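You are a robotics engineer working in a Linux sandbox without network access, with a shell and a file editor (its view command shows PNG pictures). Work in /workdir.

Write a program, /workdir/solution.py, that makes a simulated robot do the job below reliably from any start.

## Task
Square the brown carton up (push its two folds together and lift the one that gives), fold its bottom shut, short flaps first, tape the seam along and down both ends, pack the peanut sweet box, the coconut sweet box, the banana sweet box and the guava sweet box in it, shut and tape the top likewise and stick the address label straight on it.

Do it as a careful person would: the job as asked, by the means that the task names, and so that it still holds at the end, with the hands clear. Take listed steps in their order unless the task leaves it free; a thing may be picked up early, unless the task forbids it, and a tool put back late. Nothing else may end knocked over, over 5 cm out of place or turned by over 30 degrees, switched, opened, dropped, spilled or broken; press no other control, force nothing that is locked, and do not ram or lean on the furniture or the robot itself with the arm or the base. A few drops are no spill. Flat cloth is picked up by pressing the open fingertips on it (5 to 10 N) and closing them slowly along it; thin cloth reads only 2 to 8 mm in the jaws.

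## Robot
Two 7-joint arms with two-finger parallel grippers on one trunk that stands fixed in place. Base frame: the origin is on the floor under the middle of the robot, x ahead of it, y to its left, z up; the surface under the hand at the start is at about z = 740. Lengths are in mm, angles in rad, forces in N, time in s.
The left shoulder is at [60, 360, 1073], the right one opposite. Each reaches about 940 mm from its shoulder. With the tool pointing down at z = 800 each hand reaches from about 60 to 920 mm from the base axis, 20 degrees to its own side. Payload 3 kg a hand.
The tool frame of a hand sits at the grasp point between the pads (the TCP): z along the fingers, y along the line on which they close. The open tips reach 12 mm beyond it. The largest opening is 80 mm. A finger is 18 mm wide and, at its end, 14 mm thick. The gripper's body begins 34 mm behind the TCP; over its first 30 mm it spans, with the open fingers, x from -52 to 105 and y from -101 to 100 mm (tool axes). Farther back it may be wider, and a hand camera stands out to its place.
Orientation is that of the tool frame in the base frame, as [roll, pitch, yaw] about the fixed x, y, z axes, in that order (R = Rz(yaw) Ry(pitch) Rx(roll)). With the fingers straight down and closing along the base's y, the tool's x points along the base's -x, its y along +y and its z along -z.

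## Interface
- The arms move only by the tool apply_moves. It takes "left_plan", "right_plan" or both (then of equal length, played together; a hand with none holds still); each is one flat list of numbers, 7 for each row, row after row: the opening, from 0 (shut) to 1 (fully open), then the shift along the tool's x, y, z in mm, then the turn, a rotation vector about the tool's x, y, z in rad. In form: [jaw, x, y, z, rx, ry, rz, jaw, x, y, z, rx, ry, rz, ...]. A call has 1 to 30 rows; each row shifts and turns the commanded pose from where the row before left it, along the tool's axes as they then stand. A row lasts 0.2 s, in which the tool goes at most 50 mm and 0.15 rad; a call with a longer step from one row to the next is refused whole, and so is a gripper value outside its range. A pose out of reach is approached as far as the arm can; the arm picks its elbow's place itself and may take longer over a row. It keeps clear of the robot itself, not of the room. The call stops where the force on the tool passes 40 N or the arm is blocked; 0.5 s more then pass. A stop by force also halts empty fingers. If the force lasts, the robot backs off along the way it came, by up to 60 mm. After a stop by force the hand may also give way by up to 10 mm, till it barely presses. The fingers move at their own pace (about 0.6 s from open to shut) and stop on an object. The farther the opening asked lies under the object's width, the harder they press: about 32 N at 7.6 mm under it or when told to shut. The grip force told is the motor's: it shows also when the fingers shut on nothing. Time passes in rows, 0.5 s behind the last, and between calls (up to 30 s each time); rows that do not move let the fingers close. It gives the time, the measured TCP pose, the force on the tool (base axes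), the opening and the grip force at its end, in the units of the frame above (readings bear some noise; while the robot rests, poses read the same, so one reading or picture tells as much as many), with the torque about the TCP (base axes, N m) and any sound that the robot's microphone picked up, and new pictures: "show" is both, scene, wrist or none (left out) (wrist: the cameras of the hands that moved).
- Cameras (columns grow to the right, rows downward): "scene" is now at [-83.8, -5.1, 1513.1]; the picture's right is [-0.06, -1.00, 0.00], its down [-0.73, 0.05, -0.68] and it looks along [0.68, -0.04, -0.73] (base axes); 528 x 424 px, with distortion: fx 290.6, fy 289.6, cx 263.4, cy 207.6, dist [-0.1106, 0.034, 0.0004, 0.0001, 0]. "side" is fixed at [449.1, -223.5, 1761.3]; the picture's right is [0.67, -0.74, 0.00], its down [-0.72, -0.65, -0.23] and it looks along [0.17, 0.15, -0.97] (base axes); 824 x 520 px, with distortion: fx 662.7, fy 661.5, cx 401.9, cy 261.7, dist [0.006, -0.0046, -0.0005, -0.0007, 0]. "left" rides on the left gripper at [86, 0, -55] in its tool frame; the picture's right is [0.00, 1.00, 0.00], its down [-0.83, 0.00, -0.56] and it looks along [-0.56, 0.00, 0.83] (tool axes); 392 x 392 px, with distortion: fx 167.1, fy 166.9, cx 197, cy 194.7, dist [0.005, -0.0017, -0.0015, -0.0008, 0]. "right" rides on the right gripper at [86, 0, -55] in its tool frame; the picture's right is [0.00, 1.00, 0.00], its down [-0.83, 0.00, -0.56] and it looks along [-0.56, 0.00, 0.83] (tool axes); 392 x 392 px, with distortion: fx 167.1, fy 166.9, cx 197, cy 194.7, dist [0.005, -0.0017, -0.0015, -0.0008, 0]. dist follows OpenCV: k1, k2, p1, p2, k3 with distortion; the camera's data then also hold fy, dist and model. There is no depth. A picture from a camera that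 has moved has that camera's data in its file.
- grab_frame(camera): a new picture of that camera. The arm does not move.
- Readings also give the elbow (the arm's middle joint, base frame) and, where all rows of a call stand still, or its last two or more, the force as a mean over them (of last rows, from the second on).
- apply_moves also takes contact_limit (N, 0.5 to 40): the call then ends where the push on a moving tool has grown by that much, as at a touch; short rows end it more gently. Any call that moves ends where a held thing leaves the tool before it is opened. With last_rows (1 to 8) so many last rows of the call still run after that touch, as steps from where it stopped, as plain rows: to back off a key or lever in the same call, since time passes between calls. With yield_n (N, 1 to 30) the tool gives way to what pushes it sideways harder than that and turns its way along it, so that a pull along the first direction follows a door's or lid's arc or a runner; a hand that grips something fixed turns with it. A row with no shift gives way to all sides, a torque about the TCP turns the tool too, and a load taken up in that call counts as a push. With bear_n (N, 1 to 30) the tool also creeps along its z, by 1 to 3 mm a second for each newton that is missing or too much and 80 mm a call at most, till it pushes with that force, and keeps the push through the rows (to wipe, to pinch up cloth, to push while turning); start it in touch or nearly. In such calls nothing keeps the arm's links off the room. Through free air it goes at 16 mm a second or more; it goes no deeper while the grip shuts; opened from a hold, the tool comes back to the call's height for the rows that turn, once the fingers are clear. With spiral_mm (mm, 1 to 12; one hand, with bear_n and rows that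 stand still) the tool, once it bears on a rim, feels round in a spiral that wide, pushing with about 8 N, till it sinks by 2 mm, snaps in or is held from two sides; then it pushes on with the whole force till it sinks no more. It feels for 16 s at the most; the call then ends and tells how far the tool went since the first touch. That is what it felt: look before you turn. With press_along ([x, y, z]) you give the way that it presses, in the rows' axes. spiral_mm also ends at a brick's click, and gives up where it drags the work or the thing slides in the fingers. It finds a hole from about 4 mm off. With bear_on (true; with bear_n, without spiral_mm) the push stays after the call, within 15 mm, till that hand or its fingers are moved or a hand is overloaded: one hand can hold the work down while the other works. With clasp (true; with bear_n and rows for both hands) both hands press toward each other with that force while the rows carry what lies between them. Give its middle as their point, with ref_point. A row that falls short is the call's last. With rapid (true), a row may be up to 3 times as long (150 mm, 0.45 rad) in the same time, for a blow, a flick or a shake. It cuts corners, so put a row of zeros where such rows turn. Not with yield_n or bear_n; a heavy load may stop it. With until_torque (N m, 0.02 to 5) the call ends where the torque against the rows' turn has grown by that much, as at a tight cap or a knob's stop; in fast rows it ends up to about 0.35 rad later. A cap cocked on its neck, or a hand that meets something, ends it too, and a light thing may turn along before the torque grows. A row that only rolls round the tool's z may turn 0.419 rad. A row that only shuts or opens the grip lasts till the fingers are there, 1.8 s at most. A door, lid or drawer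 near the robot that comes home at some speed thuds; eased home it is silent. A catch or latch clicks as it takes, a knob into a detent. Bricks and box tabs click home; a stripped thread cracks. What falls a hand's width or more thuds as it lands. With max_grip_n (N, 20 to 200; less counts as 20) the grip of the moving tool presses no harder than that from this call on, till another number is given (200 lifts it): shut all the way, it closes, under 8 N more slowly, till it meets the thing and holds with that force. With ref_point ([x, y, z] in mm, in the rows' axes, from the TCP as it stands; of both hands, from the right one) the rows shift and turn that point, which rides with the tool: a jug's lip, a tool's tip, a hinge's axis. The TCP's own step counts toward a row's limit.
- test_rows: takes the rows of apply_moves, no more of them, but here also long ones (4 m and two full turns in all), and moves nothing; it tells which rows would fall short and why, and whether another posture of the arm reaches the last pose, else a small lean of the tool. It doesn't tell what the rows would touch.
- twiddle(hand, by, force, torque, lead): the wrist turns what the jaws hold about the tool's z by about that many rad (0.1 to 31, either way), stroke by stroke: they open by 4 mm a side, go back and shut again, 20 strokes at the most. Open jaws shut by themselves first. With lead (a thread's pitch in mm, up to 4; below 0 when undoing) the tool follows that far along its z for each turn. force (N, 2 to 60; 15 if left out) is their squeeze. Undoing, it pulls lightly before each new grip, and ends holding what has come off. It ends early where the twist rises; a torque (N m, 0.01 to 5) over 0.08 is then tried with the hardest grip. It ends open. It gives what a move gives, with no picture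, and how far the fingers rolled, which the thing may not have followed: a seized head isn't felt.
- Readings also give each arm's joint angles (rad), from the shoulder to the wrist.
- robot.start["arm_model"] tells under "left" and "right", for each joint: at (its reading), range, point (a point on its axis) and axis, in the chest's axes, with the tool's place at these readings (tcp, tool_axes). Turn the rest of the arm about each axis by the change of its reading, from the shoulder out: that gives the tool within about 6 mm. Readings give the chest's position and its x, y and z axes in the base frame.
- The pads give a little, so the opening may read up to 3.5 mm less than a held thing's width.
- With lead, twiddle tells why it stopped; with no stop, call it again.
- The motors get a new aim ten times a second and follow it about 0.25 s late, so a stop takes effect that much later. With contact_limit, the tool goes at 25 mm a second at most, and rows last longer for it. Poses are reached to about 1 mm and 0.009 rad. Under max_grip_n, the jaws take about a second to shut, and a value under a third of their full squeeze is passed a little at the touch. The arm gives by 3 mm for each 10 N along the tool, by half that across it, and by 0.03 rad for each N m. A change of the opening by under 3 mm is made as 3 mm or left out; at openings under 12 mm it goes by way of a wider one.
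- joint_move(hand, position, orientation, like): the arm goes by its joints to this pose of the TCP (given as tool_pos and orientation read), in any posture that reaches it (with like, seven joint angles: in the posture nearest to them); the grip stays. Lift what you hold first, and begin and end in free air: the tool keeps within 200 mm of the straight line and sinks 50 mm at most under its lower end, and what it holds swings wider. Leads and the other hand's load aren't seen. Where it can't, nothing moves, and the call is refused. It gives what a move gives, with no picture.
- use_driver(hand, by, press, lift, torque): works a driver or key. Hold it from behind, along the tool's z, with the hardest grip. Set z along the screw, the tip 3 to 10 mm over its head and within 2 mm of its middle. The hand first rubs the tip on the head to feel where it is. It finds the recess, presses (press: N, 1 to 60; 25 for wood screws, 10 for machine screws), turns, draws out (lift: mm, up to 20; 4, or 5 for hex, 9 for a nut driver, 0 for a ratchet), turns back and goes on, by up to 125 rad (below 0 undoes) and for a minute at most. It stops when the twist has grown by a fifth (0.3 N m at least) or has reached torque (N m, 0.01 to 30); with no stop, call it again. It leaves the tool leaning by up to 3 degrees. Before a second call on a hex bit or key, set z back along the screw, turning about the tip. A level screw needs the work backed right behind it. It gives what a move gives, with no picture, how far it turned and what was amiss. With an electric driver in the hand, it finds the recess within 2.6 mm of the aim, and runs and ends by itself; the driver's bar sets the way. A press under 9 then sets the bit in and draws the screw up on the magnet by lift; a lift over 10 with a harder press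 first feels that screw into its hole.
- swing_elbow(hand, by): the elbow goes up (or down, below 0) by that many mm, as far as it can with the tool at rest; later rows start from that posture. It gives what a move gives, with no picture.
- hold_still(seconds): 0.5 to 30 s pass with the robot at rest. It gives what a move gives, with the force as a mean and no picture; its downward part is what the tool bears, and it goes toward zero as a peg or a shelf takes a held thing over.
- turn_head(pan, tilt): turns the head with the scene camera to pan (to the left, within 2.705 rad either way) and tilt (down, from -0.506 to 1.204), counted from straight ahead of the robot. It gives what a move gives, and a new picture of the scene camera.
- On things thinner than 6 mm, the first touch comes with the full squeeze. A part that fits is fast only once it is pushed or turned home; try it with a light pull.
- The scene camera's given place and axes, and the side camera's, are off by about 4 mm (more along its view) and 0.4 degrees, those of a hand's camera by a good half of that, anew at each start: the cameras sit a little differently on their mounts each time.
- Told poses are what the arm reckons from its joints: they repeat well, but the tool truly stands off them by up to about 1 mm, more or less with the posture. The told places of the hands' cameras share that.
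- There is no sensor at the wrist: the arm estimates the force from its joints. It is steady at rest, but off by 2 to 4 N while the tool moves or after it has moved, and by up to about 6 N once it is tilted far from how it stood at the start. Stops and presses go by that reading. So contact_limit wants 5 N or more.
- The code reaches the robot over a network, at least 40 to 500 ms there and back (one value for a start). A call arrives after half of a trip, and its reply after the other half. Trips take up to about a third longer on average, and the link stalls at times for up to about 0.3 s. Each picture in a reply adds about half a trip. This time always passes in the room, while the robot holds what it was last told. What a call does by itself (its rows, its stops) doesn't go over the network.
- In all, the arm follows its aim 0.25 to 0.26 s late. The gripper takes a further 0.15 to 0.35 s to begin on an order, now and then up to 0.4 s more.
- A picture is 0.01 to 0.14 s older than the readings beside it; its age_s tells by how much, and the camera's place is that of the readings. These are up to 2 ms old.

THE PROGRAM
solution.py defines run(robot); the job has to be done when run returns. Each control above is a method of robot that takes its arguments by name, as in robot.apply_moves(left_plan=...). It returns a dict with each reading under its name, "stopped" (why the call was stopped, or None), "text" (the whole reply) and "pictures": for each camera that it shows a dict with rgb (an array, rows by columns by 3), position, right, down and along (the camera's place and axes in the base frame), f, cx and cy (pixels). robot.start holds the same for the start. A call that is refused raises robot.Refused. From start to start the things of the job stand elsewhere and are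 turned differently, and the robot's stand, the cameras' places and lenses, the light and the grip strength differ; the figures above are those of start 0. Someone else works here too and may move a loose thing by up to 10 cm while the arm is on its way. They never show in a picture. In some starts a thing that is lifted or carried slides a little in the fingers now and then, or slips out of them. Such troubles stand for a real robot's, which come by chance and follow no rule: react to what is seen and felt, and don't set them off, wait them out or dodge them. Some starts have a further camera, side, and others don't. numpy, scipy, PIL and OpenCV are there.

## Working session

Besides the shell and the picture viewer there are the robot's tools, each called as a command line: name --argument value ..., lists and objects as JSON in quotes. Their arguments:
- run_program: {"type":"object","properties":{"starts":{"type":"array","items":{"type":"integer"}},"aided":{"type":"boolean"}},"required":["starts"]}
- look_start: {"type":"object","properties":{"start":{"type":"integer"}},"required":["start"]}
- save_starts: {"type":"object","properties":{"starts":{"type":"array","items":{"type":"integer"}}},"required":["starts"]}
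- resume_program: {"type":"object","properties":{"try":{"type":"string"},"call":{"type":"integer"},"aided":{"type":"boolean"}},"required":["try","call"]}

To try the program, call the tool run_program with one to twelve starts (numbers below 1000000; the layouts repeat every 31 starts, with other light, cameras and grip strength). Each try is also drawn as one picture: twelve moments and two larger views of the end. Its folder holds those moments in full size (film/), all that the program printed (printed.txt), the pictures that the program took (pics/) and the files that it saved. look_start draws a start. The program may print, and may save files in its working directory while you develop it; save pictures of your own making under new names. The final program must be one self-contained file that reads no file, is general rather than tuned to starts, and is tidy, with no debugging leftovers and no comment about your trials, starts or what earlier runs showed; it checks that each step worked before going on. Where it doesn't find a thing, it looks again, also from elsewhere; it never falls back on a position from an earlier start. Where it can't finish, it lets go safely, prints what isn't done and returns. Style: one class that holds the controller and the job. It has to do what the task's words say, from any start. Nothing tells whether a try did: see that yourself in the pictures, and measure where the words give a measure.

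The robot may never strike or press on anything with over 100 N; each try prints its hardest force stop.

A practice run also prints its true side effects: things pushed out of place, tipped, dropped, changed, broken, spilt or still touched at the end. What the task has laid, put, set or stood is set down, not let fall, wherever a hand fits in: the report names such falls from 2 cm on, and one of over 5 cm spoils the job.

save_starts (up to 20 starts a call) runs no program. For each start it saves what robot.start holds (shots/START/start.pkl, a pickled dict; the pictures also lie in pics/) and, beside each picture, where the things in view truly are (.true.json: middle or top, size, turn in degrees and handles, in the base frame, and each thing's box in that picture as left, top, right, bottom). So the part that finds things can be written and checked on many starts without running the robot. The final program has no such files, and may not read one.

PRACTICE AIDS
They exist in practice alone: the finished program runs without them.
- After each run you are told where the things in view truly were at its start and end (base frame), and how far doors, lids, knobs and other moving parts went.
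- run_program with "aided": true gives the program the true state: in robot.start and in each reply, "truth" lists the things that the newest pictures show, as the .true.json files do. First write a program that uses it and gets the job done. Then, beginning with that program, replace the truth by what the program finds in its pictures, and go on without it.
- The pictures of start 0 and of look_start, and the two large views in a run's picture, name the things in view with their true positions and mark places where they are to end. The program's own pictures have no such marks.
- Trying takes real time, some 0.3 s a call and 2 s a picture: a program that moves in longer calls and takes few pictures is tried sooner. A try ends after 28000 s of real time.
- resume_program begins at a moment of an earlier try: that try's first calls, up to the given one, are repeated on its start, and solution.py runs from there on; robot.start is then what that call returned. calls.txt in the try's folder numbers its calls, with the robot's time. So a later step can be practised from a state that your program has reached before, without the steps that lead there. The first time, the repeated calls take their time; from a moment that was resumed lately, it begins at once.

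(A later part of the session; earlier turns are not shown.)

run_program --starts '[94,95,98,99,101,103,104,105,106,107,108,109]' --aided true

```text
start 94: the program ran to its end; ended at 1147 s after 882 calls; force stops 0; side effects: none; picture: runs/101_start94/film.png
truly, at the start (base frame, mm): peanut sweet box middle [590.0, -40.0, 759.0], turned -87.0 degrees; brown carton inside top [763.0, -187.0, 818.0], turned -179.0 degrees; coconut sweet box middle [552.0, 102.0, 757.0], turned -16.0 degrees; banana sweet box middle [721.0, -27.0, 755.0], turned -173.0 degrees; guava sweet box middle [662.0, 116.0, 758.0], turned 81.0 degrees; address label middle [813.0, 10.0, 815.0], turned -90.0 degrees; brown carton back top flap middle [616.0, -323.0, 751.0], turned to 0.0 degrees (shut 90.0, open 0.0); brown carton back wall middle [614.0, -234.0, 751.0], turned to 178.0 degrees (shut 90.0, open 0.0); brown carton back bottom flap middle [612.0, -146.0, 751.0], turned to 0.0 degrees (shut 90.0, open 0.0); brown carton right bottom flap middle [582.0, -150.0, 744.0], turned to -0.0 degrees (shut 90.0, open 0.0); brown carton front top flap middle [766.0, -320.0, 742.0], turned to 0.0 degrees (shut 90.0, open 0.0); brown carton left top flap middle [796.0, -316.0, 748.0], turned to 0.0 degrees (shut 90.0, open 0.0); brown carton left wall middle [794.0, -231.0, 748.0], turned to 2.0 degrees (shut 90.0, open 0.0); brown carton front bottom flap middle [762.0, -143.0, 742.0], turned to 0.0 degrees (shut 90.0, open 0.0); label feeder middle [846.0, 10.0, 777.0], turned -90.0 degrees; brown carton left bottom flap middle [792.0, -146.0, 748.0], turned to 0.0 degrees (shut 90.0, open 0.0)
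truly, at the end (base frame, mm): brown carton middle [573.0, -113.0, 792.0], turned 0.0 degrees; peanut sweet box middle [631.0, -195.0, 766.0], turned -1.0 degrees; brown carton inside top [573.0, -189.0, 748.0], turned 0.0 degrees; coconut sweet box middle [524.0, -188.0, 764.0], turned -179.0 degrees; banana sweet box middle [630.0, -188.0, 800.0], turned -179.0 degrees; guava sweet box middle [525.0, -190.0, 799.0], turned 0.0 degrees; address label middle [565.0, -151.0, 845.0], turned -89.0 degrees; brown carton back top flap middle [574.0, -228.0, 843.0], turned to 90.3 degrees (shut 90.0, open 0.0); brown carton left top flap middle [505.0, -189.0, 839.0], turned to 90.0 degrees (shut 90.0, open 0.0); brown carton back wall middle [574.0, -266.0, 792.0], turned to 90.1 degrees (shut 90.0, open 0.0); brown carton left wall middle [467.0, -190.0, 792.0], turned to 89.9 degrees (shut 90.0, open 0.0); brown carton front top flap middle [573.0, -151.0, 843.0], turned to 90.3 degrees (shut 90.0, open 0.0); brown carton right top flap middle [642.0, -189.0, 839.0], turned to 90.0 degrees (shut 90.0, open 0.0); brown carton back bottom flap middle [574.0, -228.0, 742.0], turned to 90.0 degrees (shut 90.0, open 0.0); brown carton left bottom flap middle [505.0, -189.0, 745.0], turned to 89.7 degrees (shut 90.0, open 0.0)
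truly, parts that move: brown carton back top flap turns from 90 (shut) to 0 (open) degrees: 0 at the start, -76.4 to 90.3 on the way, 90.3 at the end; brown carton back wall turns from 90 (shut) to 0 (open) degrees: 178 at the start, 45 to 178 on the way, 90.1 at the end; brown carton back bottom flap turns from 90 (shut) to 0 (open) degrees: 0 at the start, -75.3 to 90.3 on the way, 90 at the end; brown carton right bottom flap turns from 90 (shut) to 0 (open) degrees: -0 at the start, -0 to 102.2 on the way, 89.8 at the end; brown carton front top flap turns from 90 (shut) to 0 (open) degrees: 0 at the start, -75.2 to 90.3 on the way, 90.3 at the end; brown carton left top flap turns from 90 (shut) to 0 (open) degrees: 0 at the start, 0 to 102.5 on the way, 90 at the end; brown carton left wall turns from 90 (shut) to 0 (open) degrees: 2 at the start, 2 to 135 on the way, 89.9 at the end; brown carton front bottom flap turns from 90 (shut) to 0 (open) degrees: 0 at the start, -76.2 to 90.3 on the way, 90 at the end
[coconut #492 take_sweet:1394 stopped in row 9 (left hand): the force on the tool changed by as much as w] DONE

start 95: the program ran to its end; ended at 1098 s after 827 calls; force stops 1, the hardest at 40 N; side effects: peanut sweet box was let fall 2 cm into its place; coconut sweet box was let fall 3 cm into its place; picture: runs/101_start95/film.png
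truly, at the start (base frame, mm): brown carton middle [669.0, -178.0, 742.0], turned -99.0 degrees; peanut sweet box middle [563.0, 56.0, 759.0], turned -23.0 degrees; brown carton inside top [625.0, -171.0, 818.0], turned -99.0 degrees; coconut sweet box middle [578.0, 203.0, 757.0], turned 140.0 degrees; banana sweet box middle [695.0, 19.0, 755.0], turned -178.0 degrees; guava sweet box middle [686.0, 258.0, 758.0], turned -164.0 degrees; address label middle [813.0, 110.0, 815.0], turned -90.0 degrees; brown carton back bottom flap middle [557.0, -312.0, 751.0], turned to 0.0 degrees (shut 90.0, open 0.0); brown carton front bottom flap middle [581.0, -164.0, 742.0], turned to 0.0 degrees (shut 90.0, open 0.0); brown carton left bottom flap middle [590.0, -135.0, 748.0], turned to 0.0 degrees (shut 90.0, open 0.0); brown carton back wall middle [645.0, -326.0, 751.0], turned to 178.0 degrees (shut 90.0, open 0.0); brown carton left wall middle [673.0, -148.0, 748.0], turned to 2.0 degrees (shut 90.0, open 0.0); brown carton back top flap middle [732.0, -340.0, 751.0], turned to 0.0 degrees (shut 90.0, open 0.0); brown carton front top flap middle [756.0, -192.0, 742.0], turned to 0.0 degrees (shut 90.0, open 0.0); brown carton left top flap middle [757.0, -162.0, 748.0], turned to 0.0 degrees (shut 90.0, open 0.0); label feeder middle [846.0, 110.0, 777.0], turned -90.0 degrees
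truly, at the end (base frame, mm): brown carton middle [600.0, -67.0, 792.0], turned 0.0 degrees; peanut sweet box middle [662.0, -144.0, 766.0], turned 0.0 degrees; brown carton inside top [601.0, -144.0, 748.0], turned 0.0 degrees; coconut sweet box middle [555.0, -145.0, 764.0], turned 1.0 degrees; banana sweet box middle [656.0, -140.0, 800.0], turned -180.0 degrees; guava sweet box middle [553.0, -143.0, 799.0], turned 0.0 degrees; address label middle [593.0, -102.0, 845.0], turned -89.0 degrees; brown carton back top flap middle [601.0, -183.0, 843.0], turned to 90.2 degrees (shut 90.0, open 0.0); brown carton back wall middle [602.0, -221.0, 792.0], turned to 90.2 degrees (shut 90.0, open 0.0); brown carton left top flap middle [532.0, -144.0, 839.0], turned to 89.9 degrees (shut 90.0, open 0.0); brown carton left wall middle [494.0, -145.0, 792.0], turned to 89.8 degrees (shut 90.0, open 0.0); red tape gun middle [718.0, -569.0, 769.0], turned 10.0 degrees; brown carton front top flap middle [601.0, -105.0, 843.0], turned to 90.3 degrees (shut 90.0, open 0.0)
truly, parts that move: brown carton back bottom flap turns from 90 (shut) to 0 (open) degrees: 0 at the start, -77.6 to 90.3 on the way, 90 at the end; brown carton front bottom flap turns from 90 (shut) to 0 (open) degrees: 0 at the start, -76.9 to 90.3 on the way, 90 at the end; brown carton left bottom flap turns from 90 (shut) to 0 (open) degrees: 0 at the start, 0 to 107.4 on the way, 89.7 at the end; brown carton back wall turns from 90 (shut) to 0 (open) degrees: 178 at the start, 45 to 178 on the way, 90.2 at the end; brown carton left wall turns from 90 (shut) to 0 (open) degrees: 2 at the start, 2 to 135 on the way, 89.8 at the end; brown carton back top flap turns from 90 (shut) to 0 (open) degrees: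 0 at the start, -77.6 to 90.3 on the way, 90.2 at the end; brown carton front top flap turns from 90 (shut) to 0 (open) degrees: 0 at the start, -76.7 to 90.3 on the way, 90.3 at the end; brown carton left top flap turns from 90 (shut) to 0 (open) degrees: 0 at the start, 0 to 103.4 on the way, 89.9 at the end
[square_up #61 set_down:1406 stopped in row 8 (left hand): the force on the tool passed its limit at 40 ] [guava #546 take_sweet:1400 stopped in row 6 (left hand): the held thing left the tool] DONE

start 98: the program ran to its end; ended at 1139 s after 796 calls; force stops 0; side effects: none; picture: runs/101_start98/film.png
truly, at the start (base frame, mm): brown carton middle [698.0, -239.0, 742.0], turned -109.0 degrees; peanut sweet box middle [513.0, -55.0, 759.0], turned 126.0 degrees; brown carton inside top [656.0, -224.0, 818.0], turned -109.0 degrees; coconut sweet box middle [555.0, 179.0, 757.0], turned 104.0 degrees; banana sweet box middle [702.0, 153.0, 755.0], turned -32.0 degrees; guava sweet box middle [544.0, 74.0, 758.0], turned -177.0 degrees; address label middle [656.0, -42.0, 815.0], turned -76.0 degrees; brown carton back bottom flap middle [564.0, -351.0, 751.0], turned to 0.0 degrees (shut 90.0, open 0.0); brown carton back wall middle [648.0, -381.0, 751.0], turned to 178.0 degrees (shut 90.0, open 0.0); brown carton front bottom flap middle [614.0, -210.0, 742.0], turned to 0.0 degrees (shut 90.0, open 0.0); brown carton left bottom flap middle [627.0, -183.0, 748.0], turned to 0.0 degrees (shut 90.0, open 0.0); label feeder middle [688.0, -34.0, 777.0], turned -76.0 degrees; brown carton left wall middle [708.0, -211.0, 748.0], turned to 2.0 degrees (shut 90.0, open 0.0); brown carton back top flap middle [732.0, -410.0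, 751.0], turned to 0.0 degrees (shut 90.0, open 0.0); brown carton front top flap middle [781.0, -269.0, 742.0], turned to 0.0 degrees (shut 90.0, open 0.0); brown carton left top flap middle [788.0, -239.0, 748.0], turned to 0.0 degrees (shut 90.0, open 0.0)
truly, at the end (base frame, mm): brown carton middle [542.0, -161.0, 792.0], turned 2.0 degrees; peanut sweet box middle [602.0, -242.0, 766.0], turned -180.0 degrees; brown carton inside top [544.0, -238.0, 748.0], turned 2.0 degrees; coconut sweet box middle [497.0, -250.0, 764.0], turned -1.0 degrees; banana sweet box middle [599.0, -237.0, 800.0], turned 2.0 degrees; guava sweet box middle [497.0, -242.0, 799.0], turned 2.0 degrees; address label middle [536.0, -199.0, 845.0], turned -88.0 degrees; brown carton back top flap middle [546.0, -276.0, 843.0], turned to 90.2 degrees (shut 90.0, open 0.0); brown carton left top flap middle [476.0, -240.0, 839.0], turned to 89.9 degrees (shut 90.0, open 0.0); brown carton back wall middle [547.0, -315.0, 792.0], turned to 90.3 degrees (shut 90.0, open 0.0); brown carton left wall middle [437.0, -241.0, 792.0], turned to 89.7 degrees (shut 90.0, open 0.0); brown carton front top flap middle [543.0, -199.0, 843.0], turned to 90.3 degrees (shut 90.0, open 0.0); brown carton right top flap middle [613.0, -236.0, 839.0], turned to 90.0 degrees (shut 90.0, open 0.0); brown carton back bottom flap middle [546.0, -276.0, 742.0], turned to 90.0 degrees (shut 90.0, open 0.0); brown carton left bottom flap middle [476.0, -240.0, 745.0], turned to 89.7 degrees (shut 90.0, open 0.0); brown carton right wall middle [651.0, -235.0, 792.0], turned to 89.7 degrees (shut 90.0, open 0.0)
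truly, parts that move: brown carton back bottom flap turns from 90 (shut) to 0 (open) degrees: 0 at the start, -77 to 90.3 on the way, 90 at the end; brown carton back wall turns from 90 (shut) to 0 (open) degrees: 178 at the start, 45 to 178 on the way, 90.3 at the end; brown carton front bottom flap turns from 90 (shut) to 0 (open) degrees: 0 at the start, -76.8 to 90.3 on the way, 90 at the end; brown carton left bottom flap turns from 90 (shut) to 0 (open) degrees: 0 at the start, 0 to 107.4 on the way, 89.7 at the end; brown carton left wall turns from 90 (shut) to 0 (open) degrees: 2 at the start, 2 to 135 on the way, 89.7 at the end; brown carton back top flap turns from 90 (shut) to 0 (open) degrees: 0 at the start, -76.3 to 90.3 on the way, 90.2 at the end; brown carton front top flap turns from 90 (shut) to 0 (open) degrees: 0 at the start, -75.4 to 90.3 on the way, 90.3 at the end; brown carton left top flap turns from 90 (shut) to 0 (open) degrees: 0 at the start, 0 to 103.4 on the way, 89.9 at the end
[banana #524 put_sweet:1455 out of reach: left hand would fall short: row 4 (row 4: the arm is stretche] DONE

start 99: the program ran to its end; ended at 409 s after 365 calls; force stops 0; side effects: none; picture: runs/101_start99/film.png
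truly, at the start (base frame, mm): brown carton middle [761.0, -146.0, 742.0], turned -108.0 degrees; peanut sweet box middle [636.0, 150.0, 759.0], turned 90.0 degrees; brown carton inside top [718.0, -132.0, 818.0], turned -108.0 degrees; coconut sweet box middle [626.0, 294.0, 757.0], turned 125.0 degrees; banana sweet box middle [717.0, 56.0, 755.0], turned -163.0 degrees; guava sweet box middle [863.0, 96.0, 758.0], turned 143.0 degrees; address label middle [778.0, 274.0, 815.0], turned -83.0 degrees; brown carton back bottom flap middle [629.0, -261.0, 751.0], turned to 0.0 degrees (shut 90.0, open 0.0); brown carton front bottom flap middle [676.0, -118.0, 742.0], turned to 0.0 degrees (shut 90.0, open 0.0); brown carton left bottom flap middle [690.0, -91.0, 748.0], turned to 0.0 degrees (shut 90.0, open 0.0); brown carton back wall middle [714.0, -288.0, 751.0], turned to 178.0 degrees (shut 90.0, open 0.0); brown carton left wall middle [770.0, -117.0, 748.0], turned to 2.0 degrees (shut 90.0, open 0.0); brown carton back top flap middle [798.0, -316.0, 751.0], turned to 0.0 degrees (shut 90.0, open 0.0); label feeder middle [810.0, 278.0, 777.0], turned -83.0 degrees; brown carton front top flap middle [845.0, -174.0, 742.0], turned to 0.0 degrees (shut 90.0, open 0.0); brown carton left top flap middle [851.0, -144.0, 748.0], turned to 0.0 degrees (shut 90.0, open 0.0)
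truly, at the end (base frame, mm): brown carton middle [645.0, -143.0, 742.0], turned -87.0 degrees; peanut sweet box middle [621.0, 150.0, 759.0], turned 179.0 degrees; brown carton inside top [600.0, -146.0, 818.0], turned -87.0 degrees; coconut sweet box middle [619.0, 274.0, 757.0], turned 45.0 degrees; banana sweet box middle [745.0, 73.0, 755.0], turned 90.0 degrees; guava sweet box middle [821.0, 424.0, 758.0], turned 90.0 degrees; address label middle [778.0, 274.0, 815.0], turned -83.0 degrees; brown carton back bottom flap middle [564.0, -298.0, 751.0], turned to 0.0 degrees (shut 90.0, open 0.0); brown carton back wall middle [653.0, -293.0, 751.0], turned to 178.0 degrees (shut 90.0, open 0.0)
truly, parts that move: brown carton back bottom flap turns from 90 (shut) to 0 (open) degrees: 0 at the start, 0 to 0 on the way, 0 at the end; brown carton front bottom flap turns from 90 (shut) to 0 (open) degrees: 0 at the start, 0 to 0 on the way, 0 at the end; brown carton left bottom flap turns from 90 (shut) to 0 (open) degrees: 0 at the start, 0 to 0 on the way, 0 at the end; brown carton back wall turns from 90 (shut) to 0 (open) degrees: 178 at the start, 178 to 178 on the way, 178 at the end; brown carton left wall turns from 90 (shut) to 0 (open) degrees: 2 at the start, 2 to 2 on the way, 2 at the end; brown carton back top flap turns from 90 (shut) to 0 (open) degrees: 0 at the start, 0 to 0 on the way, 0 at the end; brown carton front top flap turns from 90 (shut) to 0 (open) degrees: 0 at the start, 0 to 0 on the way, 0 at the end; brown carton left top flap turns from 90 (shut) to 0 (open) degrees: 0 at the start, 0 to 0 on the way, 0 at the end
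[square_up #173 find:731 the flat cannot be seen clearly] [square_up #217 find:731 the flat cannot be seen clearly] [square_up #261 find:731 the flat cannot be seen clearly] [square_up #305 find:731 the flat cannot be seen clearly] [square_up #349 find:731 the flat cannot be seen clearly] FAILED square_up

start 101: the program ran to its end; ended at 525 s after 406 calls; force stops 0; side effects: none; picture: runs/101_start101/film.png
truly, at the start (base frame, mm): brown carton middle [678.0, -287.0, 742.0], turned -92.0 degrees; peanut sweet box middle [570.0, -19.0, 759.0], turned 47.0 degrees; brown carton inside top [634.0, -286.0, 818.0], turned -92.0 degrees; coconut sweet box middle [646.0, 164.0, 757.0], turned 131.0 degrees; banana sweet box middle [696.0, -33.0, 755.0], turned 70.0 degrees; guava sweet box middle [710.0, 59.0, 758.0], turned 0.0 degrees; address label middle [831.0, -18.0, 815.0], turned -72.0 degrees; brown carton front bottom flap middle [589.0, -284.0, 742.0], turned to 0.0 degrees (shut 90.0, open 0.0); brown carton left bottom flap middle [595.0, -254.0, 748.0], turned to 0.0 degrees (shut 90.0, open 0.0); brown carton back bottom flap middle [583.0, -433.0, 751.0], turned to 0.0 degrees (shut 90.0, open 0.0); brown carton left wall middle [679.0, -257.0, 748.0], turned to 2.0 degrees (shut 90.0, open 0.0); brown carton back wall middle [672.0, -437.0, 751.0], turned to 178.0 degrees (shut 90.0, open 0.0); brown carton left top flap middle [764.0, -261.0, 748.0], turned to 0.0 degrees (shut 90.0, open 0.0); brown carton front top flap middle [767.0, -291.0, 742.0], turned to 0.0 degrees (shut 90.0, open 0.0); brown carton back top flap middle [760.0, -441.0, 751.0], turned to 0.0 degrees (shut 90.0, open 0.0); label feeder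 middle [863.0, -8.0, 777.0], turned -72.0 degrees
truly, at the end (base frame, mm): peanut sweet box middle [759.0, 175.0, 759.0], turned 90.0 degrees; brown carton inside top [571.0, -230.0, 818.0], turned -90.0 degrees; coconut sweet box middle [635.0, 176.0, 757.0], turned 180.0 degrees; banana sweet box middle [561.0, 253.0, 755.0], turned -135.0 degrees; guava sweet box middle [610.0, 77.0, 758.0], turned -90.0 degrees; address label middle [831.0, -18.0, 815.0], turned -72.0 degrees; brown carton back bottom flap middle [526.0, -380.0, 751.0], turned to 0.0 degrees (shut 90.0, open 0.0); brown carton back wall middle [615.0, -381.0, 751.0], turned to 178.0 degrees (shut 90.0, open 0.0); brown carton front bottom flap middle [527.0, -230.0, 742.0], turned to 0.0 degrees (shut 90.0, open 0.0); brown carton left bottom flap middle [531.0, -200.0, 748.0], turned to 0.0 degrees (shut 90.0, open 0.0); brown carton back top flap middle [704.0, -381.0, 751.0], turned to 0.0 degrees (shut 90.0, open 0.0); brown carton left wall middle [616.0, -201.0, 748.0], turned to 2.0 degrees (shut 90.0, open 0.0)
truly, parts that move: brown carton front bottom flap turns from 90 (shut) to 0 (open) degrees: 0 at the start, 0 to 0 on the way, 0 at the end; brown carton left bottom flap turns from 90 (shut) to 0 (open) degrees: 0 at the start, 0 to 0 on the way, 0 at the end; brown carton back bottom flap turns from 90 (shut) to 0 (open) degrees: 0 at the start, 0 to 0 on the way, 0 at the end; brown carton left wall turns from 90 (shut) to 0 (open) degrees: 2 at the start, 2 to 2 on the way, 2 at the end; brown carton back wall turns from 90 (shut) to 0 (open) degrees: 178 at the start, 178 to 178 on the way, 178 at the end; brown carton left top flap turns from 90 (shut) to 0 (open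) degrees: 0 at the start, 0 to 0 on the way, 0 at the end; brown carton front top flap turns from 90 (shut) to 0 (open) degrees: 0 at the start, 0 to 0 on the way, 0 at the end; brown carton back top flap turns from 90 (shut) to 0 (open) degrees: 0 at the start, 0 to 0 on the way, 0 at the end
[square_up #214 find:731 the flat cannot be seen clearly] [square_up #258 find:731 the flat cannot be seen clearly] [square_up #302 find:731 the flat cannot be seen clearly] [square_up #346 find:731 the flat cannot be seen clearly] [square_up #390 find:731 the flat cannot be seen clearly] FAILED square_up

start 103: the program ran to its end; ended at 1185 s after 733 calls; force stops 0; side effects: peanut sweet box was let fall 2 cm into its place; picture: runs/101_start103/film.png
truly, at the start (base frame, mm): brown carton middle [600.0, -55.0, 742.0], turned -90.0 degrees; peanut sweet box middle [486.0, 112.0, 759.0], turned 107.0 degrees; brown carton inside top [555.0, -55.0, 818.0], turned -90.0 degrees; coconut sweet box middle [496.0, 220.0, 757.0], turned 22.0 degrees; banana sweet box middle [610.0, 207.0, 755.0], turned 148.0 degrees; guava sweet box middle [670.0, 340.0, 758.0], turned 112.0 degrees; address label middle [713.0, 210.0, 815.0], turned -90.0 degrees; brown carton back wall middle [600.0, -205.0, 751.0], turned to 178.0 degrees (shut 90.0, open 0.0); brown carton back top flap middle [689.0, -205.0, 751.0], turned to 0.0 degrees (shut 90.0, open 0.0); brown carton back bottom flap middle [511.0, -205.0, 751.0], turned to 0.0 degrees (shut 90.0, open 0.0); label feeder middle [746.0, 210.0, 777.0], turned -90.0 degrees; brown carton front top flap middle [689.0, -55.0, 742.0], turned to 0.0 degrees (shut 90.0, open 0.0); brown carton left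 wall middle [600.0, -25.0, 748.0], turned to 2.0 degrees (shut 90.0, open 0.0); brown carton front bottom flap middle [511.0, -55.0, 742.0], turned to 0.0 degrees (shut 90.0, open 0.0); brown carton left top flap middle [685.0, -25.0, 748.0], turned to 0.0 degrees (shut 90.0, open 0.0); brown carton left bottom flap middle [515.0, -25.0, 748.0], turned to 0.0 degrees (shut 90.0, open 0.0)
truly, at the end (base frame, mm): brown carton middle [563.0, -114.0, 792.0], turned 0.0 degrees; peanut sweet box middle [619.0, -194.0, 766.0], turned 179.0 degrees; brown carton inside top [562.0, -191.0, 748.0], turned 0.0 degrees; coconut sweet box middle [513.0, -195.0, 764.0], turned 179.0 degrees; banana sweet box middle [616.0, -189.0, 800.0], turned 180.0 degrees; guava sweet box middle [514.0, -190.0, 799.0], turned 0.0 degrees; address label middle [553.0, -151.0, 845.0], turned -90.0 degrees; brown carton back top flap middle [562.0, -229.0, 843.0], turned to 90.2 degrees (shut 90.0, open 0.0); brown carton back wall middle [562.0, -268.0, 792.0], turned to 90.2 degrees (shut 90.0, open 0.0); brown carton left top flap middle [493.0, -190.0, 839.0], turned to 90.0 degrees (shut 90.0, open 0.0); red tape gun middle [613.0, -470.0, 769.0], turned 10.0 degrees; brown carton left wall middle [455.0, -190.0, 792.0], turned to 89.8 degrees (shut 90.0, open 0.0); brown carton front top flap middle [562.0, -152.0, 843.0], turned to 90.3 degrees (shut 90.0, open 0.0); brown carton right top flap middle [631.0, -191.0, 839.0], turned to 90.0 degrees (shut 90.0, open 0.0); brown carton back bottom flap middle [562.0, -229.0, 742.0], turned to 90.0 degrees (shut 90.0, open 0.0); brown carton left bottom flap middle [493.0, -190.0, 745.0], turned to 89.7 degrees (shut 90.0, open 0.0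)
truly, parts that move: brown carton back wall turns from 90 (shut) to 0 (open) degrees: 178 at the start, 45 to 178 on the way, 90.2 at the end; brown carton back top flap turns from 90 (shut) to 0 (open) degrees: 0 at the start, -76.1 to 90.3 on the way, 90.2 at the end; brown carton back bottom flap turns from 90 (shut) to 0 (open) degrees: 0 at the start, -76.9 to 90.3 on the way, 90 at the end; brown carton front top flap turns from 90 (shut) to 0 (open) degrees: 0 at the start, -76.4 to 90.3 on the way, 90.3 at the end; brown carton left wall turns from 90 (shut) to 0 (open) degrees: 2 at the start, 2 to 135 on the way, 89.8 at the end; brown carton front bottom flap turns from 90 (shut) to 0 (open) degrees: 0 at the start, -75.5 to 90.3 on the way, 90 at the end; brown carton left top flap turns from 90 (shut) to 0 (open) degrees: 0 at the start, 0 to 103.4 on the way, 90 at the end; brown carton left bottom flap turns from 90 (shut) to 0 (open) degrees: 0 at the start, 0 to 105.2 on the way, 89.7 at the end
DONE

start 104: the program ran to its end; ended at 310 s after 266 calls; force stops 0; side effects: none; picture: runs/101_start104/film.png
truly, at the start (base frame, mm): brown carton middle [666.0, -113.0, 742.0], turned -76.0 degrees; peanut sweet box middle [595.0, 267.0, 759.0], turned -167.0 degrees; brown carton inside top [623.0, -123.0, 818.0], turned -76.0 degrees; coconut sweet box middle [634.0, 351.0, 757.0], turned 177.0 degrees; banana sweet box middle [606.0, 167.0, 755.0], turned 145.0 degrees; guava sweet box middle [540.0, 44.0, 758.0], turned -111.0 degrees; address label middle [775.0, 230.0, 815.0], turned -77.0 degrees; brown carton back bottom flap middle [616.0, -279.0, 751.0], turned to 0.0 degrees (shut 90.0, open 0.0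); brown carton front bottom flap middle [580.0, -134.0, 742.0], turned to 0.0 degrees (shut 90.0, open 0.0); brown carton left bottom flap middle [577.0, -104.0, 748.0], turned to 0.0 degrees (shut 90.0, open 0.0); brown carton back wall middle [702.0, -258.0, 751.0], turned to 178.0 degrees (shut 90.0, open 0.0); brown carton left wall middle [659.0, -83.0, 748.0], turned to 2.0 degrees (shut 90.0, open 0.0); brown carton left top flap middle [742.0, -63.0, 748.0], turned to 0.0 degrees (shut 90.0, open 0.0); brown carton back top flap middle [788.0, -237.0, 751.0], turned to 0.0 degrees (shut 90.0, open 0.0); brown carton front top flap middle [753.0, -92.0, 742.0], turned to 0.0 degrees (shut 90.0, open 0.0); label feeder middle [807.0, 238.0, 777.0], turned -77.0 degrees
truly, at the end (base frame, mm): brown carton middle [666.0, -113.0, 742.0], turned -76.0 degrees; peanut sweet box middle [595.0, 267.0, 759.0], turned -167.0 degrees; brown carton inside top [623.0, -123.0, 818.0], turned -76.0 degrees; coconut sweet box middle [634.0, 351.0, 757.0], turned 177.0 degrees; banana sweet box middle [606.0, 167.0, 755.0], turned 145.0 degrees; guava sweet box middle [540.0, 44.0, 758.0], turned -111.0 degrees; address label middle [775.0, 230.0, 815.0], turned -77.0 degrees; red tape gun middle [676.0, -501.0, 769.0], turned -6.0 degrees; brown carton back bottom flap middle [616.0, -279.0, 751.0], turned to 0.0 degrees (shut 90.0, open 0.0)
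truly, parts that move: brown carton back bottom flap turns from 90 (shut) to 0 (open) degrees: 0 at the start, 0 to 0 on the way, 0 at the end; brown carton front bottom flap turns from 90 (shut) to 0 (open) degrees: 0 at the start, 0 to 0 on the way, 0 at the end; brown carton left bottom flap turns from 90 (shut) to 0 (open) degrees: 0 at the start, 0 to 0 on the way, 0 at the end; brown carton back wall turns from 90 (shut) to 0 (open) degrees: 178 at the start, 178 to 178 on the way, 178 at the end; brown carton left wall turns from 90 (shut) to 0 (open) degrees: 2 at the start, 2 to 2 on the way, 2 at the end; brown carton left top flap turns from 90 (shut) to 0 (open) degrees: 0 at the start, 0 to 0 on the way, 0 at the end; brown carton back top flap turns from 90 (shut) to 0 (open) degrees: 0 at the start, 0 to 0 on the way, 0 at the end; brown carton front top flap turns from 90 (shut) to 0 (open) degrees: 0 at the start, 0 to 0 on the way, 0 at the end
[survey #37 find:731 the gun cannot be seen clearly] [survey #90 find:731 the gun cannot be seen clearly] [survey #143 find:731 the gun cannot be seen clearly] [survey #197 find:731 the gun cannot be seen clearly] [survey #250 find:731 the gun cannot be seen clearly] FAILED survey

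start 105: the program ran to its end; ended at 1029 s after 705 calls; force stops 0; side effects: none; picture: runs/101_start105/film.png
truly, at the start (base frame, mm): brown carton middle [635.0, -167.0, 742.0], turned -85.0 degrees; peanut sweet box middle [545.0, 148.0, 759.0], turned -172.0 degrees; brown carton inside top [591.0, -170.0, 818.0], turned -85.0 degrees; coconut sweet box middle [524.0, 258.0, 757.0], turned -81.0 degrees; banana sweet box middle [571.0, 35.0, 755.0], turned 36.0 degrees; guava sweet box middle [604.0, 304.0, 758.0], turned 97.0 degrees; address label middle [800.0, 91.0, 815.0], turned -107.0 degrees; brown carton back bottom flap middle [559.0, -323.0, 751.0], turned to 0.0 degrees (shut 90.0, open 0.0); brown carton back wall middle [647.0, -316.0, 751.0], turned to 178.0 degrees (shut 90.0, open 0.0); brown carton front bottom flap middle [547.0, -174.0, 742.0], turned to 0.0 degrees (shut 90.0, open 0.0); brown carton left bottom flap middle [548.0, -143.0, 748.0], turned to 0.0 degrees (shut 90.0, open 0.0); brown carton left wall middle [633.0, -137.0, 748.0], turned to 2.0 degrees (shut 90.0, open 0.0); brown carton back top flap middle [736.0, -309.0, 751.0], turned to 0.0 degrees (shut 90.0, open 0.0); brown carton front top flap middle [724.0, -160.0, 742.0], turned to 0.0 degrees (shut 90.0, open 0.0); brown carton left top flap middle [718.0, -130.0, 748.0], turned to 0.0 degrees (shut 90.0, open 0.0); label feeder middle [832.0, 81.0, 777.0], turned -107.0 degrees
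truly, at the end (base frame, mm): brown carton middle [563.0, -113.0, 792.0], turned 0.0 degrees; peanut sweet box middle [620.0, -195.0, 766.0], turned 177.0 degrees; brown carton inside top [563.0, -190.0, 748.0], turned 0.0 degrees; coconut sweet box middle [515.0, -197.0, 764.0], turned -178.0 degrees; banana sweet box middle [618.0, -191.0, 800.0], turned 179.0 degrees; guava sweet box middle [517.0, -190.0, 799.0], turned 0.0 degrees; address label middle [558.0, -152.0, 845.0], turned -90.0 degrees; brown carton back top flap middle [563.0, -229.0, 843.0], turned to 90.3 degrees (shut 90.0, open 0.0); brown carton left top flap middle [494.0, -190.0, 839.0], turned to 90.0 degrees (shut 90.0, open 0.0); brown carton back wall middle [563.0, -267.0, 792.0], turned to 90.2 degrees (shut 90.0, open 0.0); brown carton left wall middle [456.0, -190.0, 792.0], turned to 89.8 degrees (shut 90.0, open 0.0); brown carton front top flap middle [563.0, -152.0, 843.0], turned to 90.3 degrees (shut 90.0, open 0.0); brown carton right top flap middle [632.0, -191.0, 839.0], turned to 90.0 degrees (shut 90.0, open 0.0); brown carton back bottom flap middle [563.0, -229.0, 742.0], turned to 90.0 degrees (shut 90.0, open 0.0); brown carton left bottom flap middle [494.0, -190.0, 745.0], turned to 89.7 degrees (shut 90.0, open 0.0); red tape gun middle [700.0, -563.0, 769.0], turned -10.0 degrees
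truly, parts that move: brown carton back bottom flap turns from 90 (shut) to 0 (open) degrees: 0 at the start, -77.1 to 90.3 on the way, 90 at the end; brown carton back wall turns from 90 (shut) to 0 (open) degrees: 178 at the start, 45 to 178 on the way, 90.2 at the end; brown carton front bottom flap turns from 90 (shut) to 0 (open) degrees: 0 at the start, -76.8 to 90.3 on the way, 90 at the end; brown carton left bottom flap turns from 90 (shut) to 0 (open) degrees: 0 at the start, 0 to 105 on the way, 89.7 at the end; brown carton left wall turns from 90 (shut) to 0 (open) degrees: 2 at the start, 2 to 135 on the way, 89.8 at the end; brown carton back top flap turns from 90 (shut) to 0 (open) degrees: 0 at the start, -77.1 to 90.3 on the way, 90.3 at the end; brown carton front top flap turns from 90 (shut) to 0 (open) degrees: 0 at the start, -76.3 to 90.3 on the way, 90.3 at the end; brown carton left top flap turns from 90 (shut) to 0 (open) degrees: 0 at the start, 0 to 103.1 on the way, 90 at the end
DONE

start 106: the program ran to its end; ended at 1231 s after 846 calls; force stops 2, the hardest at 40 N; side effects: none; picture: runs/101_start106/film.png
truly, at the start (base frame, mm): brown carton middle [668.0, -212.0, 742.0], turned -80.0 degrees; peanut sweet box middle [534.0, -74.0, 759.0], turned -76.0 degrees; brown carton inside top [624.0, -220.0, 818.0], turned -80.0 degrees; coconut sweet box middle [662.0, 155.0, 757.0], turned -173.0 degrees; banana sweet box middle [542.0, 63.0, 755.0], turned 11.0 degrees; guava sweet box middle [646.0, -16.0, 758.0], turned 105.0 degrees; address label middle [748.0, 11.0, 815.0], turned -72.0 degrees; brown carton back bottom flap middle [607.0, -375.0, 751.0], turned to 0.0 degrees (shut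 90.0, open 0.0); brown carton front bottom flap middle [580.0, -227.0, 742.0], turned to 0.0 degrees (shut 90.0, open 0.0); brown carton left bottom flap middle [579.0, -197.0, 748.0], turned to 0.0 degrees (shut 90.0, open 0.0); brown carton back wall middle [694.0, -359.0, 751.0], turned to 178.0 degrees (shut 90.0, open 0.0); brown carton left wall middle [663.0, -182.0, 748.0], turned to 2.0 degrees (shut 90.0, open 0.0); label feeder middle [780.0, 21.0, 777.0], turned -72.0 degrees
truly, at the end (base frame, mm): brown carton middle [550.0, -132.0, 866.0], turned 179.0 degrees; peanut sweet box middle [524.0, 174.0, 759.0], turned 0.0 degrees; brown carton inside top [548.0, -209.0, 911.0], turned 179.0 degrees; coconut sweet box middle [662.0, 155.0, 757.0], turned -173.0 degrees; banana sweet box middle [542.0, 63.0, 755.0], turned 11.0 degrees; guava sweet box middle [725.0, 249.0, 758.0], turned 135.0 degrees; address label middle [748.0, 11.0, 815.0], turned -72.0 degrees; brown carton back bottom flap middle [547.0, -256.0, 941.0], turned to 52.2 degrees (shut 90.0, open 0.0); brown carton back wall middle [547.0, -286.0, 866.0], turned to 90.2 degrees (shut 90.0, open 0.0); brown carton right bottom flap middle [479.0, -208.0, 915.0], turned to 87.2 degrees (shut 90.0, open 0.0); brown carton right wall middle [441.0, -207.0, 866.0], turned to 89.8 degrees (shut 90.0, open 0.0); brown carton front bottom flap middle [549.0, -162.0, 941.0], turned to 52.2 degrees (shut 90.0, open 0.0); brown carton left bottom flap middle [617.0, -210.0, 915.0], turned to 87.2 degrees (shut 90.0, open 0.0); brown carton back top flap middle [547.0, -285.0, 778.0], turned to 1.4 degrees (shut 90.0, open 0.0); brown carton right top flap middle [441.0, -207.0, 782.0], turned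 to -0.0 degrees (shut 90.0, open 0.0); brown carton left wall middle [655.0, -211.0, 866.0], turned to 89.8 degrees (shut 90.0, open 0.0)
truly, parts that move: brown carton back bottom flap turns from 90 (shut) to 0 (open) degrees: 0 at the start, -76.4 to 90.3 on the way, 52.2 at the end; brown carton front bottom flap turns from 90 (shut) to 0 (open) degrees: 0 at the start, -76.4 to 90.3 on the way, 52.2 at the end; brown carton left bottom flap turns from 90 (shut) to 0 (open) degrees: 0 at the start, 0 to 104 on the way, 87.2 at the end; brown carton back wall turns from 90 (shut) to 0 (open) degrees: 178 at the start, 45 to 178 on the way, 90.2 at the end; brown carton left wall turns from 90 (shut) to 0 (open) degrees: 2 at the start, 2 to 135 on the way, 89.8 at the end; brown carton back top flap turns from 90 (shut) to 0 (open) degrees: 0 at the start, 0 to 2.2 on the way, 1.4 at the end; brown carton right wall turns from 90 (shut) to 0 (open) degrees: 2 at the start, 2 to 135 on the way, 89.8 at the end; brown carton right top flap turns from 90 (shut) to 0 (open) degrees: -0 at the start, -0 to -0 on the way, -0 at the end
[square_up #52 set_down:1405 stopped in row 12 (left hand): the held thing left the tool] [tape #338 bear:505 stopped in row 2 (right hand): the force on the tool passed its limit at 40] [tape #418 run_tape:1268 stopped in row 13 (right hand): the force on the tool passed its limit at 4] [tape #578 search:716 not found: gun] [tape #650 search:716 not found: gun] [tape #722 search:716 not found: gun] [tape #830 search:716 not found: gun] FAILED tape

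start 107: the program ran to its end; ended at 1140 s after 868 calls; force stops 1, the hardest at 40 N; side effects: peanut sweet box was let fall 2 cm into its place; coconut sweet box was let fall 3 cm into its place; picture: runs/101_start107/film.png
truly, at the start (base frame, mm): brown carton middle [696.0, -270.0, 742.0], turned -84.0 degrees; peanut sweet box middle [549.0, -95.0, 759.0], turned -65.0 degrees; brown carton inside top [652.0, -274.0, 818.0], turned -84.0 degrees; coconut sweet box middle [561.0, 35.0, 757.0], turned -75.0 degrees; banana sweet box middle [715.0, -70.0, 755.0], turned -129.0 degrees; guava sweet box middle [676.0, 130.0, 758.0], turned 1.0 degrees; address label middle [819.0, 0.0, 815.0], turned -79.0 degrees; brown carton left bottom flap middle [608.0, -248.0, 748.0], turned to 0.0 degrees (shut 90.0, open 0.0); brown carton front bottom flap middle [608.0, -279.0, 742.0], turned to 0.0 degrees (shut 90.0, open 0.0); brown carton back bottom flap middle [623.0, -428.0, 751.0], turned to 0.0 degrees (shut 90.0, open 0.0); brown carton left wall middle [693.0, -240.0, 748.0], turned to 2.0 degrees (shut 90.0, open 0.0); label feeder middle [851.0, 6.0, 777.0], turned -79.0 degrees; brown carton back wall middle [711.0, -419.0, 751.0], turned to 178.0 degrees (shut 90.0, open 0.0); brown carton left top flap middle [777.0, -231.0, 748.0], turned to 0.0 degrees (shut 90.0, open 0.0); brown carton front top flap middle [784.0, -261.0, 742.0], turned to 0.0 degrees (shut 90.0, open 0.0)
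truly, at the end (base frame, mm): brown carton middle [613.0, -65.0, 792.0], turned -3.0 degrees; peanut sweet box middle [667.0, -152.0, 766.0], turned -5.0 degrees; brown carton inside top [609.0, -142.0, 748.0], turned -3.0 degrees; coconut sweet box middle [559.0, -148.0, 764.0], turned 176.0 degrees; banana sweet box middle [665.0, -149.0, 800.0], turned 176.0 degrees; guava sweet box middle [562.0, -144.0, 799.0], turned 176.0 degrees; address label middle [819.0, 0.0, 815.0], turned -79.0 degrees; brown carton back top flap middle [607.0, -180.0, 843.0], turned to 90.2 degrees (shut 90.0, open 0.0); brown carton back wall middle [605.0, -218.0, 792.0], turned to 90.2 degrees (shut 90.0, open 0.0); brown carton left top flap middle [541.0, -138.0, 839.0], turned to 89.9 degrees (shut 90.0, open 0.0); brown carton left wall middle [503.0, -136.0, 792.0], turned to 89.8 degrees (shut 90.0, open 0.0); red tape gun middle [716.0, -617.0, 769.0], turned 28.0 degrees
truly, parts that move: brown carton left bottom flap turns from 90 (shut) to 0 (open) degrees: 0 at the start, 0 to 105.5 on the way, 89.7 at the end; brown carton front bottom flap turns from 90 (shut) to 0 (open) degrees: 0 at the start, -75.5 to 90.3 on the way, 90 at the end; brown carton back bottom flap turns from 90 (shut) to 0 (open) degrees: 0 at the start, -76.3 to 90.3 on the way, 90 at the end; brown carton left wall turns from 90 (shut) to 0 (open) degrees: 2 at the start, 2 to 135 on the way, 89.8 at the end; brown carton back wall turns from 90 (shut) to 0 (open) degrees: 178 at the start, 45 to 178 on the way, 90.2 at the end; brown carton left top flap turns from 90 (shut) to 0 (open) degrees: 0 at the start, 0 to 103.1 on the way, 89.9 at the end; brown carton front top flap turns from 90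 (shut) to 0 (open) degrees: 0 at the start, -75.6 to 90.3 on the way, 90.2 at the end; brown carton back top flap turns from 90 (shut) to 0 (open) degrees: 0 at the start, -75.7 to 90.3 on the way, 90.2 at the end
[square_up #45 take_sweet:1394 stopped in row 9 (left hand): the force on the tool changed by as much as w] [square_up #47 retreat:551 stopped in row 1 (left hand): the force on the tool passed its limit at 40 ] [lay_label #735 take_label:1495 stopped in row 4 (left hand): the force on the tool changed by as much as w] [lay_label #764 take_label:1495 stopped in row 4 (left hand): the force on the tool changed by as much as w] [lay_label #793 take_label:1495 stopped in row 4 (left hand): the force on the tool changed by as much as w] [lay_label #822 take_label:1495 stopped in row 4 (left hand): the force on the tool changed by as much as w] [lay_label #851 take_label:1495 stopped in row 4 (left hand): the force on the tool changed by as much as w] FAILED lay_label

start 108: the program ran to its end; ended at 1303 s after 895 calls; force stops 4, the hardest at 40 N; side effects: none; picture: runs/101_start108/film.png
truly, at the start (base frame, mm): brown carton middle [570.0, -301.0, 742.0], turned -69.0 degrees; peanut sweet box middle [542.0, -43.0, 759.0], turned -22.0 degrees; brown carton inside top [528.0, -317.0, 818.0], turned -69.0 degrees; coconut sweet box middle [500.0, 133.0, 757.0], turned 7.0 degrees; banana sweet box middle [695.0, -42.0, 755.0], turned -99.0 degrees; guava sweet box middle [657.0, 65.0, 758.0], turned -172.0 degrees; address label middle [808.0, -7.0, 815.0], turned -100.0 degrees; brown carton left bottom flap middle [480.0, -304.0, 748.0], turned to 0.0 degrees (shut 90.0, open 0.0); brown carton front bottom flap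 middle [487.0, -333.0, 742.0], turned to 0.0 degrees (shut 90.0, open 0.0); brown carton back bottom flap middle [542.0, -473.0, 751.0], turned to 0.0 degrees (shut 90.0, open 0.0); brown carton left wall middle [559.0, -273.0, 748.0], turned to 2.0 degrees (shut 90.0, open 0.0); brown carton back wall middle [625.0, -440.0, 751.0], turned to 178.0 degrees (shut 90.0, open 0.0); brown carton left top flap middle [638.0, -242.0, 748.0], turned to 0.0 degrees (shut 90.0, open 0.0); brown carton front top flap middle [653.0, -268.0, 742.0], turned to 0.0 degrees (shut 90.0, open 0.0); brown carton back top flap middle [707.0, -408.0, 751.0], turned to 0.0 degrees (shut 90.0, open 0.0); label feeder middle [840.0, -13.0, 777.0], turned -100.0 degrees
truly, at the end (base frame, mm): brown carton middle [530.0, -147.0, 792.0], turned 0.0 degrees; peanut sweet box middle [593.0, -227.0, 766.0], turned -179.0 degrees; brown carton inside top [530.0, -224.0, 748.0], turned 0.0 degrees; coconut sweet box middle [481.0, -231.0, 764.0], turned 180.0 degrees; banana sweet box middle [585.0, -225.0, 800.0], turned 180.0 degrees; guava sweet box middle [483.0, -226.0, 799.0], turned 0.0 degrees; address label middle [521.0, -185.0, 845.0], turned -89.0 degrees; brown carton back top flap middle [531.0, -263.0, 843.0], turned to 90.2 degrees (shut 90.0, open 0.0); brown carton left top flap middle [462.0, -224.0, 839.0], turned to 89.9 degrees (shut 90.0, open 0.0); brown carton back wall middle [531.0, -301.0, 792.0], turned to 90.2 degrees (shut 90.0, open 0.0); brown carton left wall middle [423.0, -225.0, 792.0], turned to 89.8 degrees (shut 90.0, open 0.0); brown carton front top flap middle [530.0, -185.0, 843.0], turned to 90.3 degrees (shut 90.0, open 0.0); brown carton right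 top flap middle [599.0, -223.0, 839.0], turned to 89.9 degrees (shut 90.0, open 0.0); brown carton back bottom flap middle [531.0, -263.0, 742.0], turned to 90.0 degrees (shut 90.0, open 0.0); brown carton left bottom flap middle [462.0, -224.0, 745.0], turned to 89.7 degrees (shut 90.0, open 0.0); brown carton right wall middle [637.0, -223.0, 792.0], turned to 89.8 degrees (shut 90.0, open 0.0)
truly, parts that move: brown carton left bottom flap turns from 90 (shut) to 0 (open) degrees: 0 at the start, 0 to 103.3 on the way, 89.7 at the end; brown carton front bottom flap turns from 90 (shut) to 0 (open) degrees: 0 at the start, -74.9 to 90.1 on the way, 90 at the end; brown carton back bottom flap turns from 90 (shut) to 0 (open) degrees: 0 at the start, -76.7 to 90.1 on the way, 90 at the end; brown carton left wall turns from 90 (shut) to 0 (open) degrees: 2 at the start, 2 to 135 on the way, 89.8 at the end; brown carton back wall turns from 90 (shut) to 0 (open) degrees: 178 at the start, 45 to 178 on the way, 90.2 at the end; brown carton left top flap turns from 90 (shut) to 0 (open) degrees: 0 at the start, 0 to 103.4 on the way, 89.9 at the end; brown carton front top flap turns from 90 (shut) to 0 (open) degrees: 0 at the start, -69.9 to 90.3 on the way, 90.3 at the end; brown carton back top flap turns from 90 (shut) to 0 (open) degrees: 0 at the start, -75.6 to 90.3 on the way, 90.2 at the end
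[square_up #74 bear:505 stopped in row 1 (left hand): the force on the tool passed its limit at 40 ] [square_up #78 bear:505 stopped in row 1 (left hand): the force on the tool passed its limit at 40 ] [square_up #80 bear:505 stopped in row 2 (left hand): the force on the tool passed its limit at 40 ] [square_up #82 bear:505 stopped in row 2 (left hand): the force on the tool passed its limit at 40 ] [tape #355 take_gun:1213 stopped in row 6 (right hand): the held thing left the tool] DONE

start 109: the program ran to its end; ended at 792 s after 649 calls; force stops 0; side effects: none; picture: runs/101_start109/film.png
truly, at the start (base frame, mm): brown carton middle [580.0, -289.0, 742.0], turned -57.0 degrees; peanut sweet box middle [530.0, -75.0, 759.0], turned 4.0 degrees; brown carton inside top [542.0, -313.0, 818.0], turned -57.0 degrees; coconut sweet box middle [583.0, 214.0, 757.0], turned 8.0 degrees; banana sweet box middle [673.0, -6.0, 755.0], turned -75.0 degrees; guava sweet box middle [744.0, 109.0, 758.0], turned 111.0 degrees; address label middle [825.0, -103.0, 815.0], turned -62.0 degrees; brown carton back bottom flap middle [585.0, -463.0, 751.0], turned to 0.0 degrees (shut 90.0, open 0.0); brown carton front bottom flap middle [505.0, -336.0, 742.0], turned to 0.0 degrees (shut 90.0, open 0.0); brown carton left bottom flap middle [492.0, -309.0, 748.0], turned to 0.0 degrees (shut 90.0, open 0.0); brown carton back wall middle [660.0, -415.0, 751.0], turned to 178.0 degrees (shut 90.0, open 0.0); brown carton left wall middle [564.0, -263.0, 748.0], turned to 2.0 degrees (shut 90.0, open 0.0); brown carton back top flap middle [735.0, -367.0, 751.0], turned to 0.0 degrees (shut 90.0, open 0.0); brown carton front top flap middle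 [655.0, -241.0, 742.0], turned to 0.0 degrees (shut 90.0, open 0.0); brown carton left top flap middle [635.0, -218.0, 748.0], turned to 0.0 degrees (shut 90.0, open 0.0); red tape gun middle [756.0, -628.0, 769.0], turned 2.0 degrees
truly, at the end (base frame, mm): brown carton middle [568.0, -120.0, 792.0], turned 1.0 degrees; peanut sweet box middle [626.0, -201.0, 766.0], turned -1.0 degrees; brown carton inside top [569.0, -197.0, 748.0], turned 1.0 degrees; coconut sweet box middle [565.0, -34.0, 757.0], turned -97.0 degrees; banana sweet box middle [666.0, 26.0, 755.0], turned -90.0 degrees; guava sweet box middle [744.0, 109.0, 758.0], turned 111.0 degrees; address label middle [825.0, -103.0, 815.0], turned -62.0 degrees; brown carton back top flap middle [571.0, -299.0, 871.0], turned to -42.8 degrees (shut 90.0, open 0.0); brown carton left top flap middle [463.0, -198.0, 877.0], turned to 0.2 degrees (shut 90.0, open 0.0); brown carton back wall middle [571.0, -274.0, 792.0], turned to 90.2 degrees (shut 90.0, open 0.0); brown carton left wall middle [463.0, -198.0, 792.0], turned to 89.8 degrees (shut 90.0, open 0.0); brown carton right top flap middle [677.0, -195.0, 877.0], turned to -1.5 degrees (shut 90.0, open 0.0); brown carton back bottom flap middle [570.0, -235.0, 742.0], turned to 90.2 degrees (shut 90.0, open 0.0); brown carton left bottom flap middle [501.0, -198.0, 746.0], turned to 89.9 degrees (shut 90.0, open 0.0); brown carton front top flap middle [568.0, -94.0, 871.0], turned to -41.9 degrees (shut 90.0, open 0.0)
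truly, parts that move: brown carton back bottom flap turns from 90 (shut) to 0 (open) degrees: 0 at the start, -76.8 to 90.3 on the way, 90.2 at the end; brown carton front bottom flap turns from 90 (shut) to 0 (open) degrees: 0 at the start, -75.8 to 90.3 on the way, 90.2 at the end; brown carton left bottom flap turns from 90 (shut) to 0 (open) degrees: 0 at the start, 0 to 105.8 on the way, 89.9 at the end; brown carton back wall turns from 90 (shut) to 0 (open) degrees: 178 at the start, 45 to 178 on the way, 90.2 at the end; brown carton left wall turns from 90 (shut) to 0 (open) degrees: 2 at the start, 2 to 135 on the way, 89.8 at the end; brown carton back top flap turns from 90 (shut) to 0 (open) degrees: 0 at the start, -77.4 to 8 on the way, -42.8 at the end; brown carton front top flap turns from 90 (shut) to 0 (open) degrees: 0 at the start, -76 to 7.4 on the way, -41.9 at the end; brown carton left top flap turns from 90 (shut) to 0 (open) degrees: 0 at the start, 0 to 0.2 on the way, 0.2 at the end
[coconut #517 put_sweet:1449 stopped in row 19 (left hand): the held thing left the tool] [coconut #553 drag:863 the left hand would meet the flaps] [coconut #580 drag:863 the left hand would meet the flaps] [coconut #606 drag:863 the left hand would meet the flaps] [coconut #633 drag:863 the left hand would meet the flaps] FAILED coconut
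```

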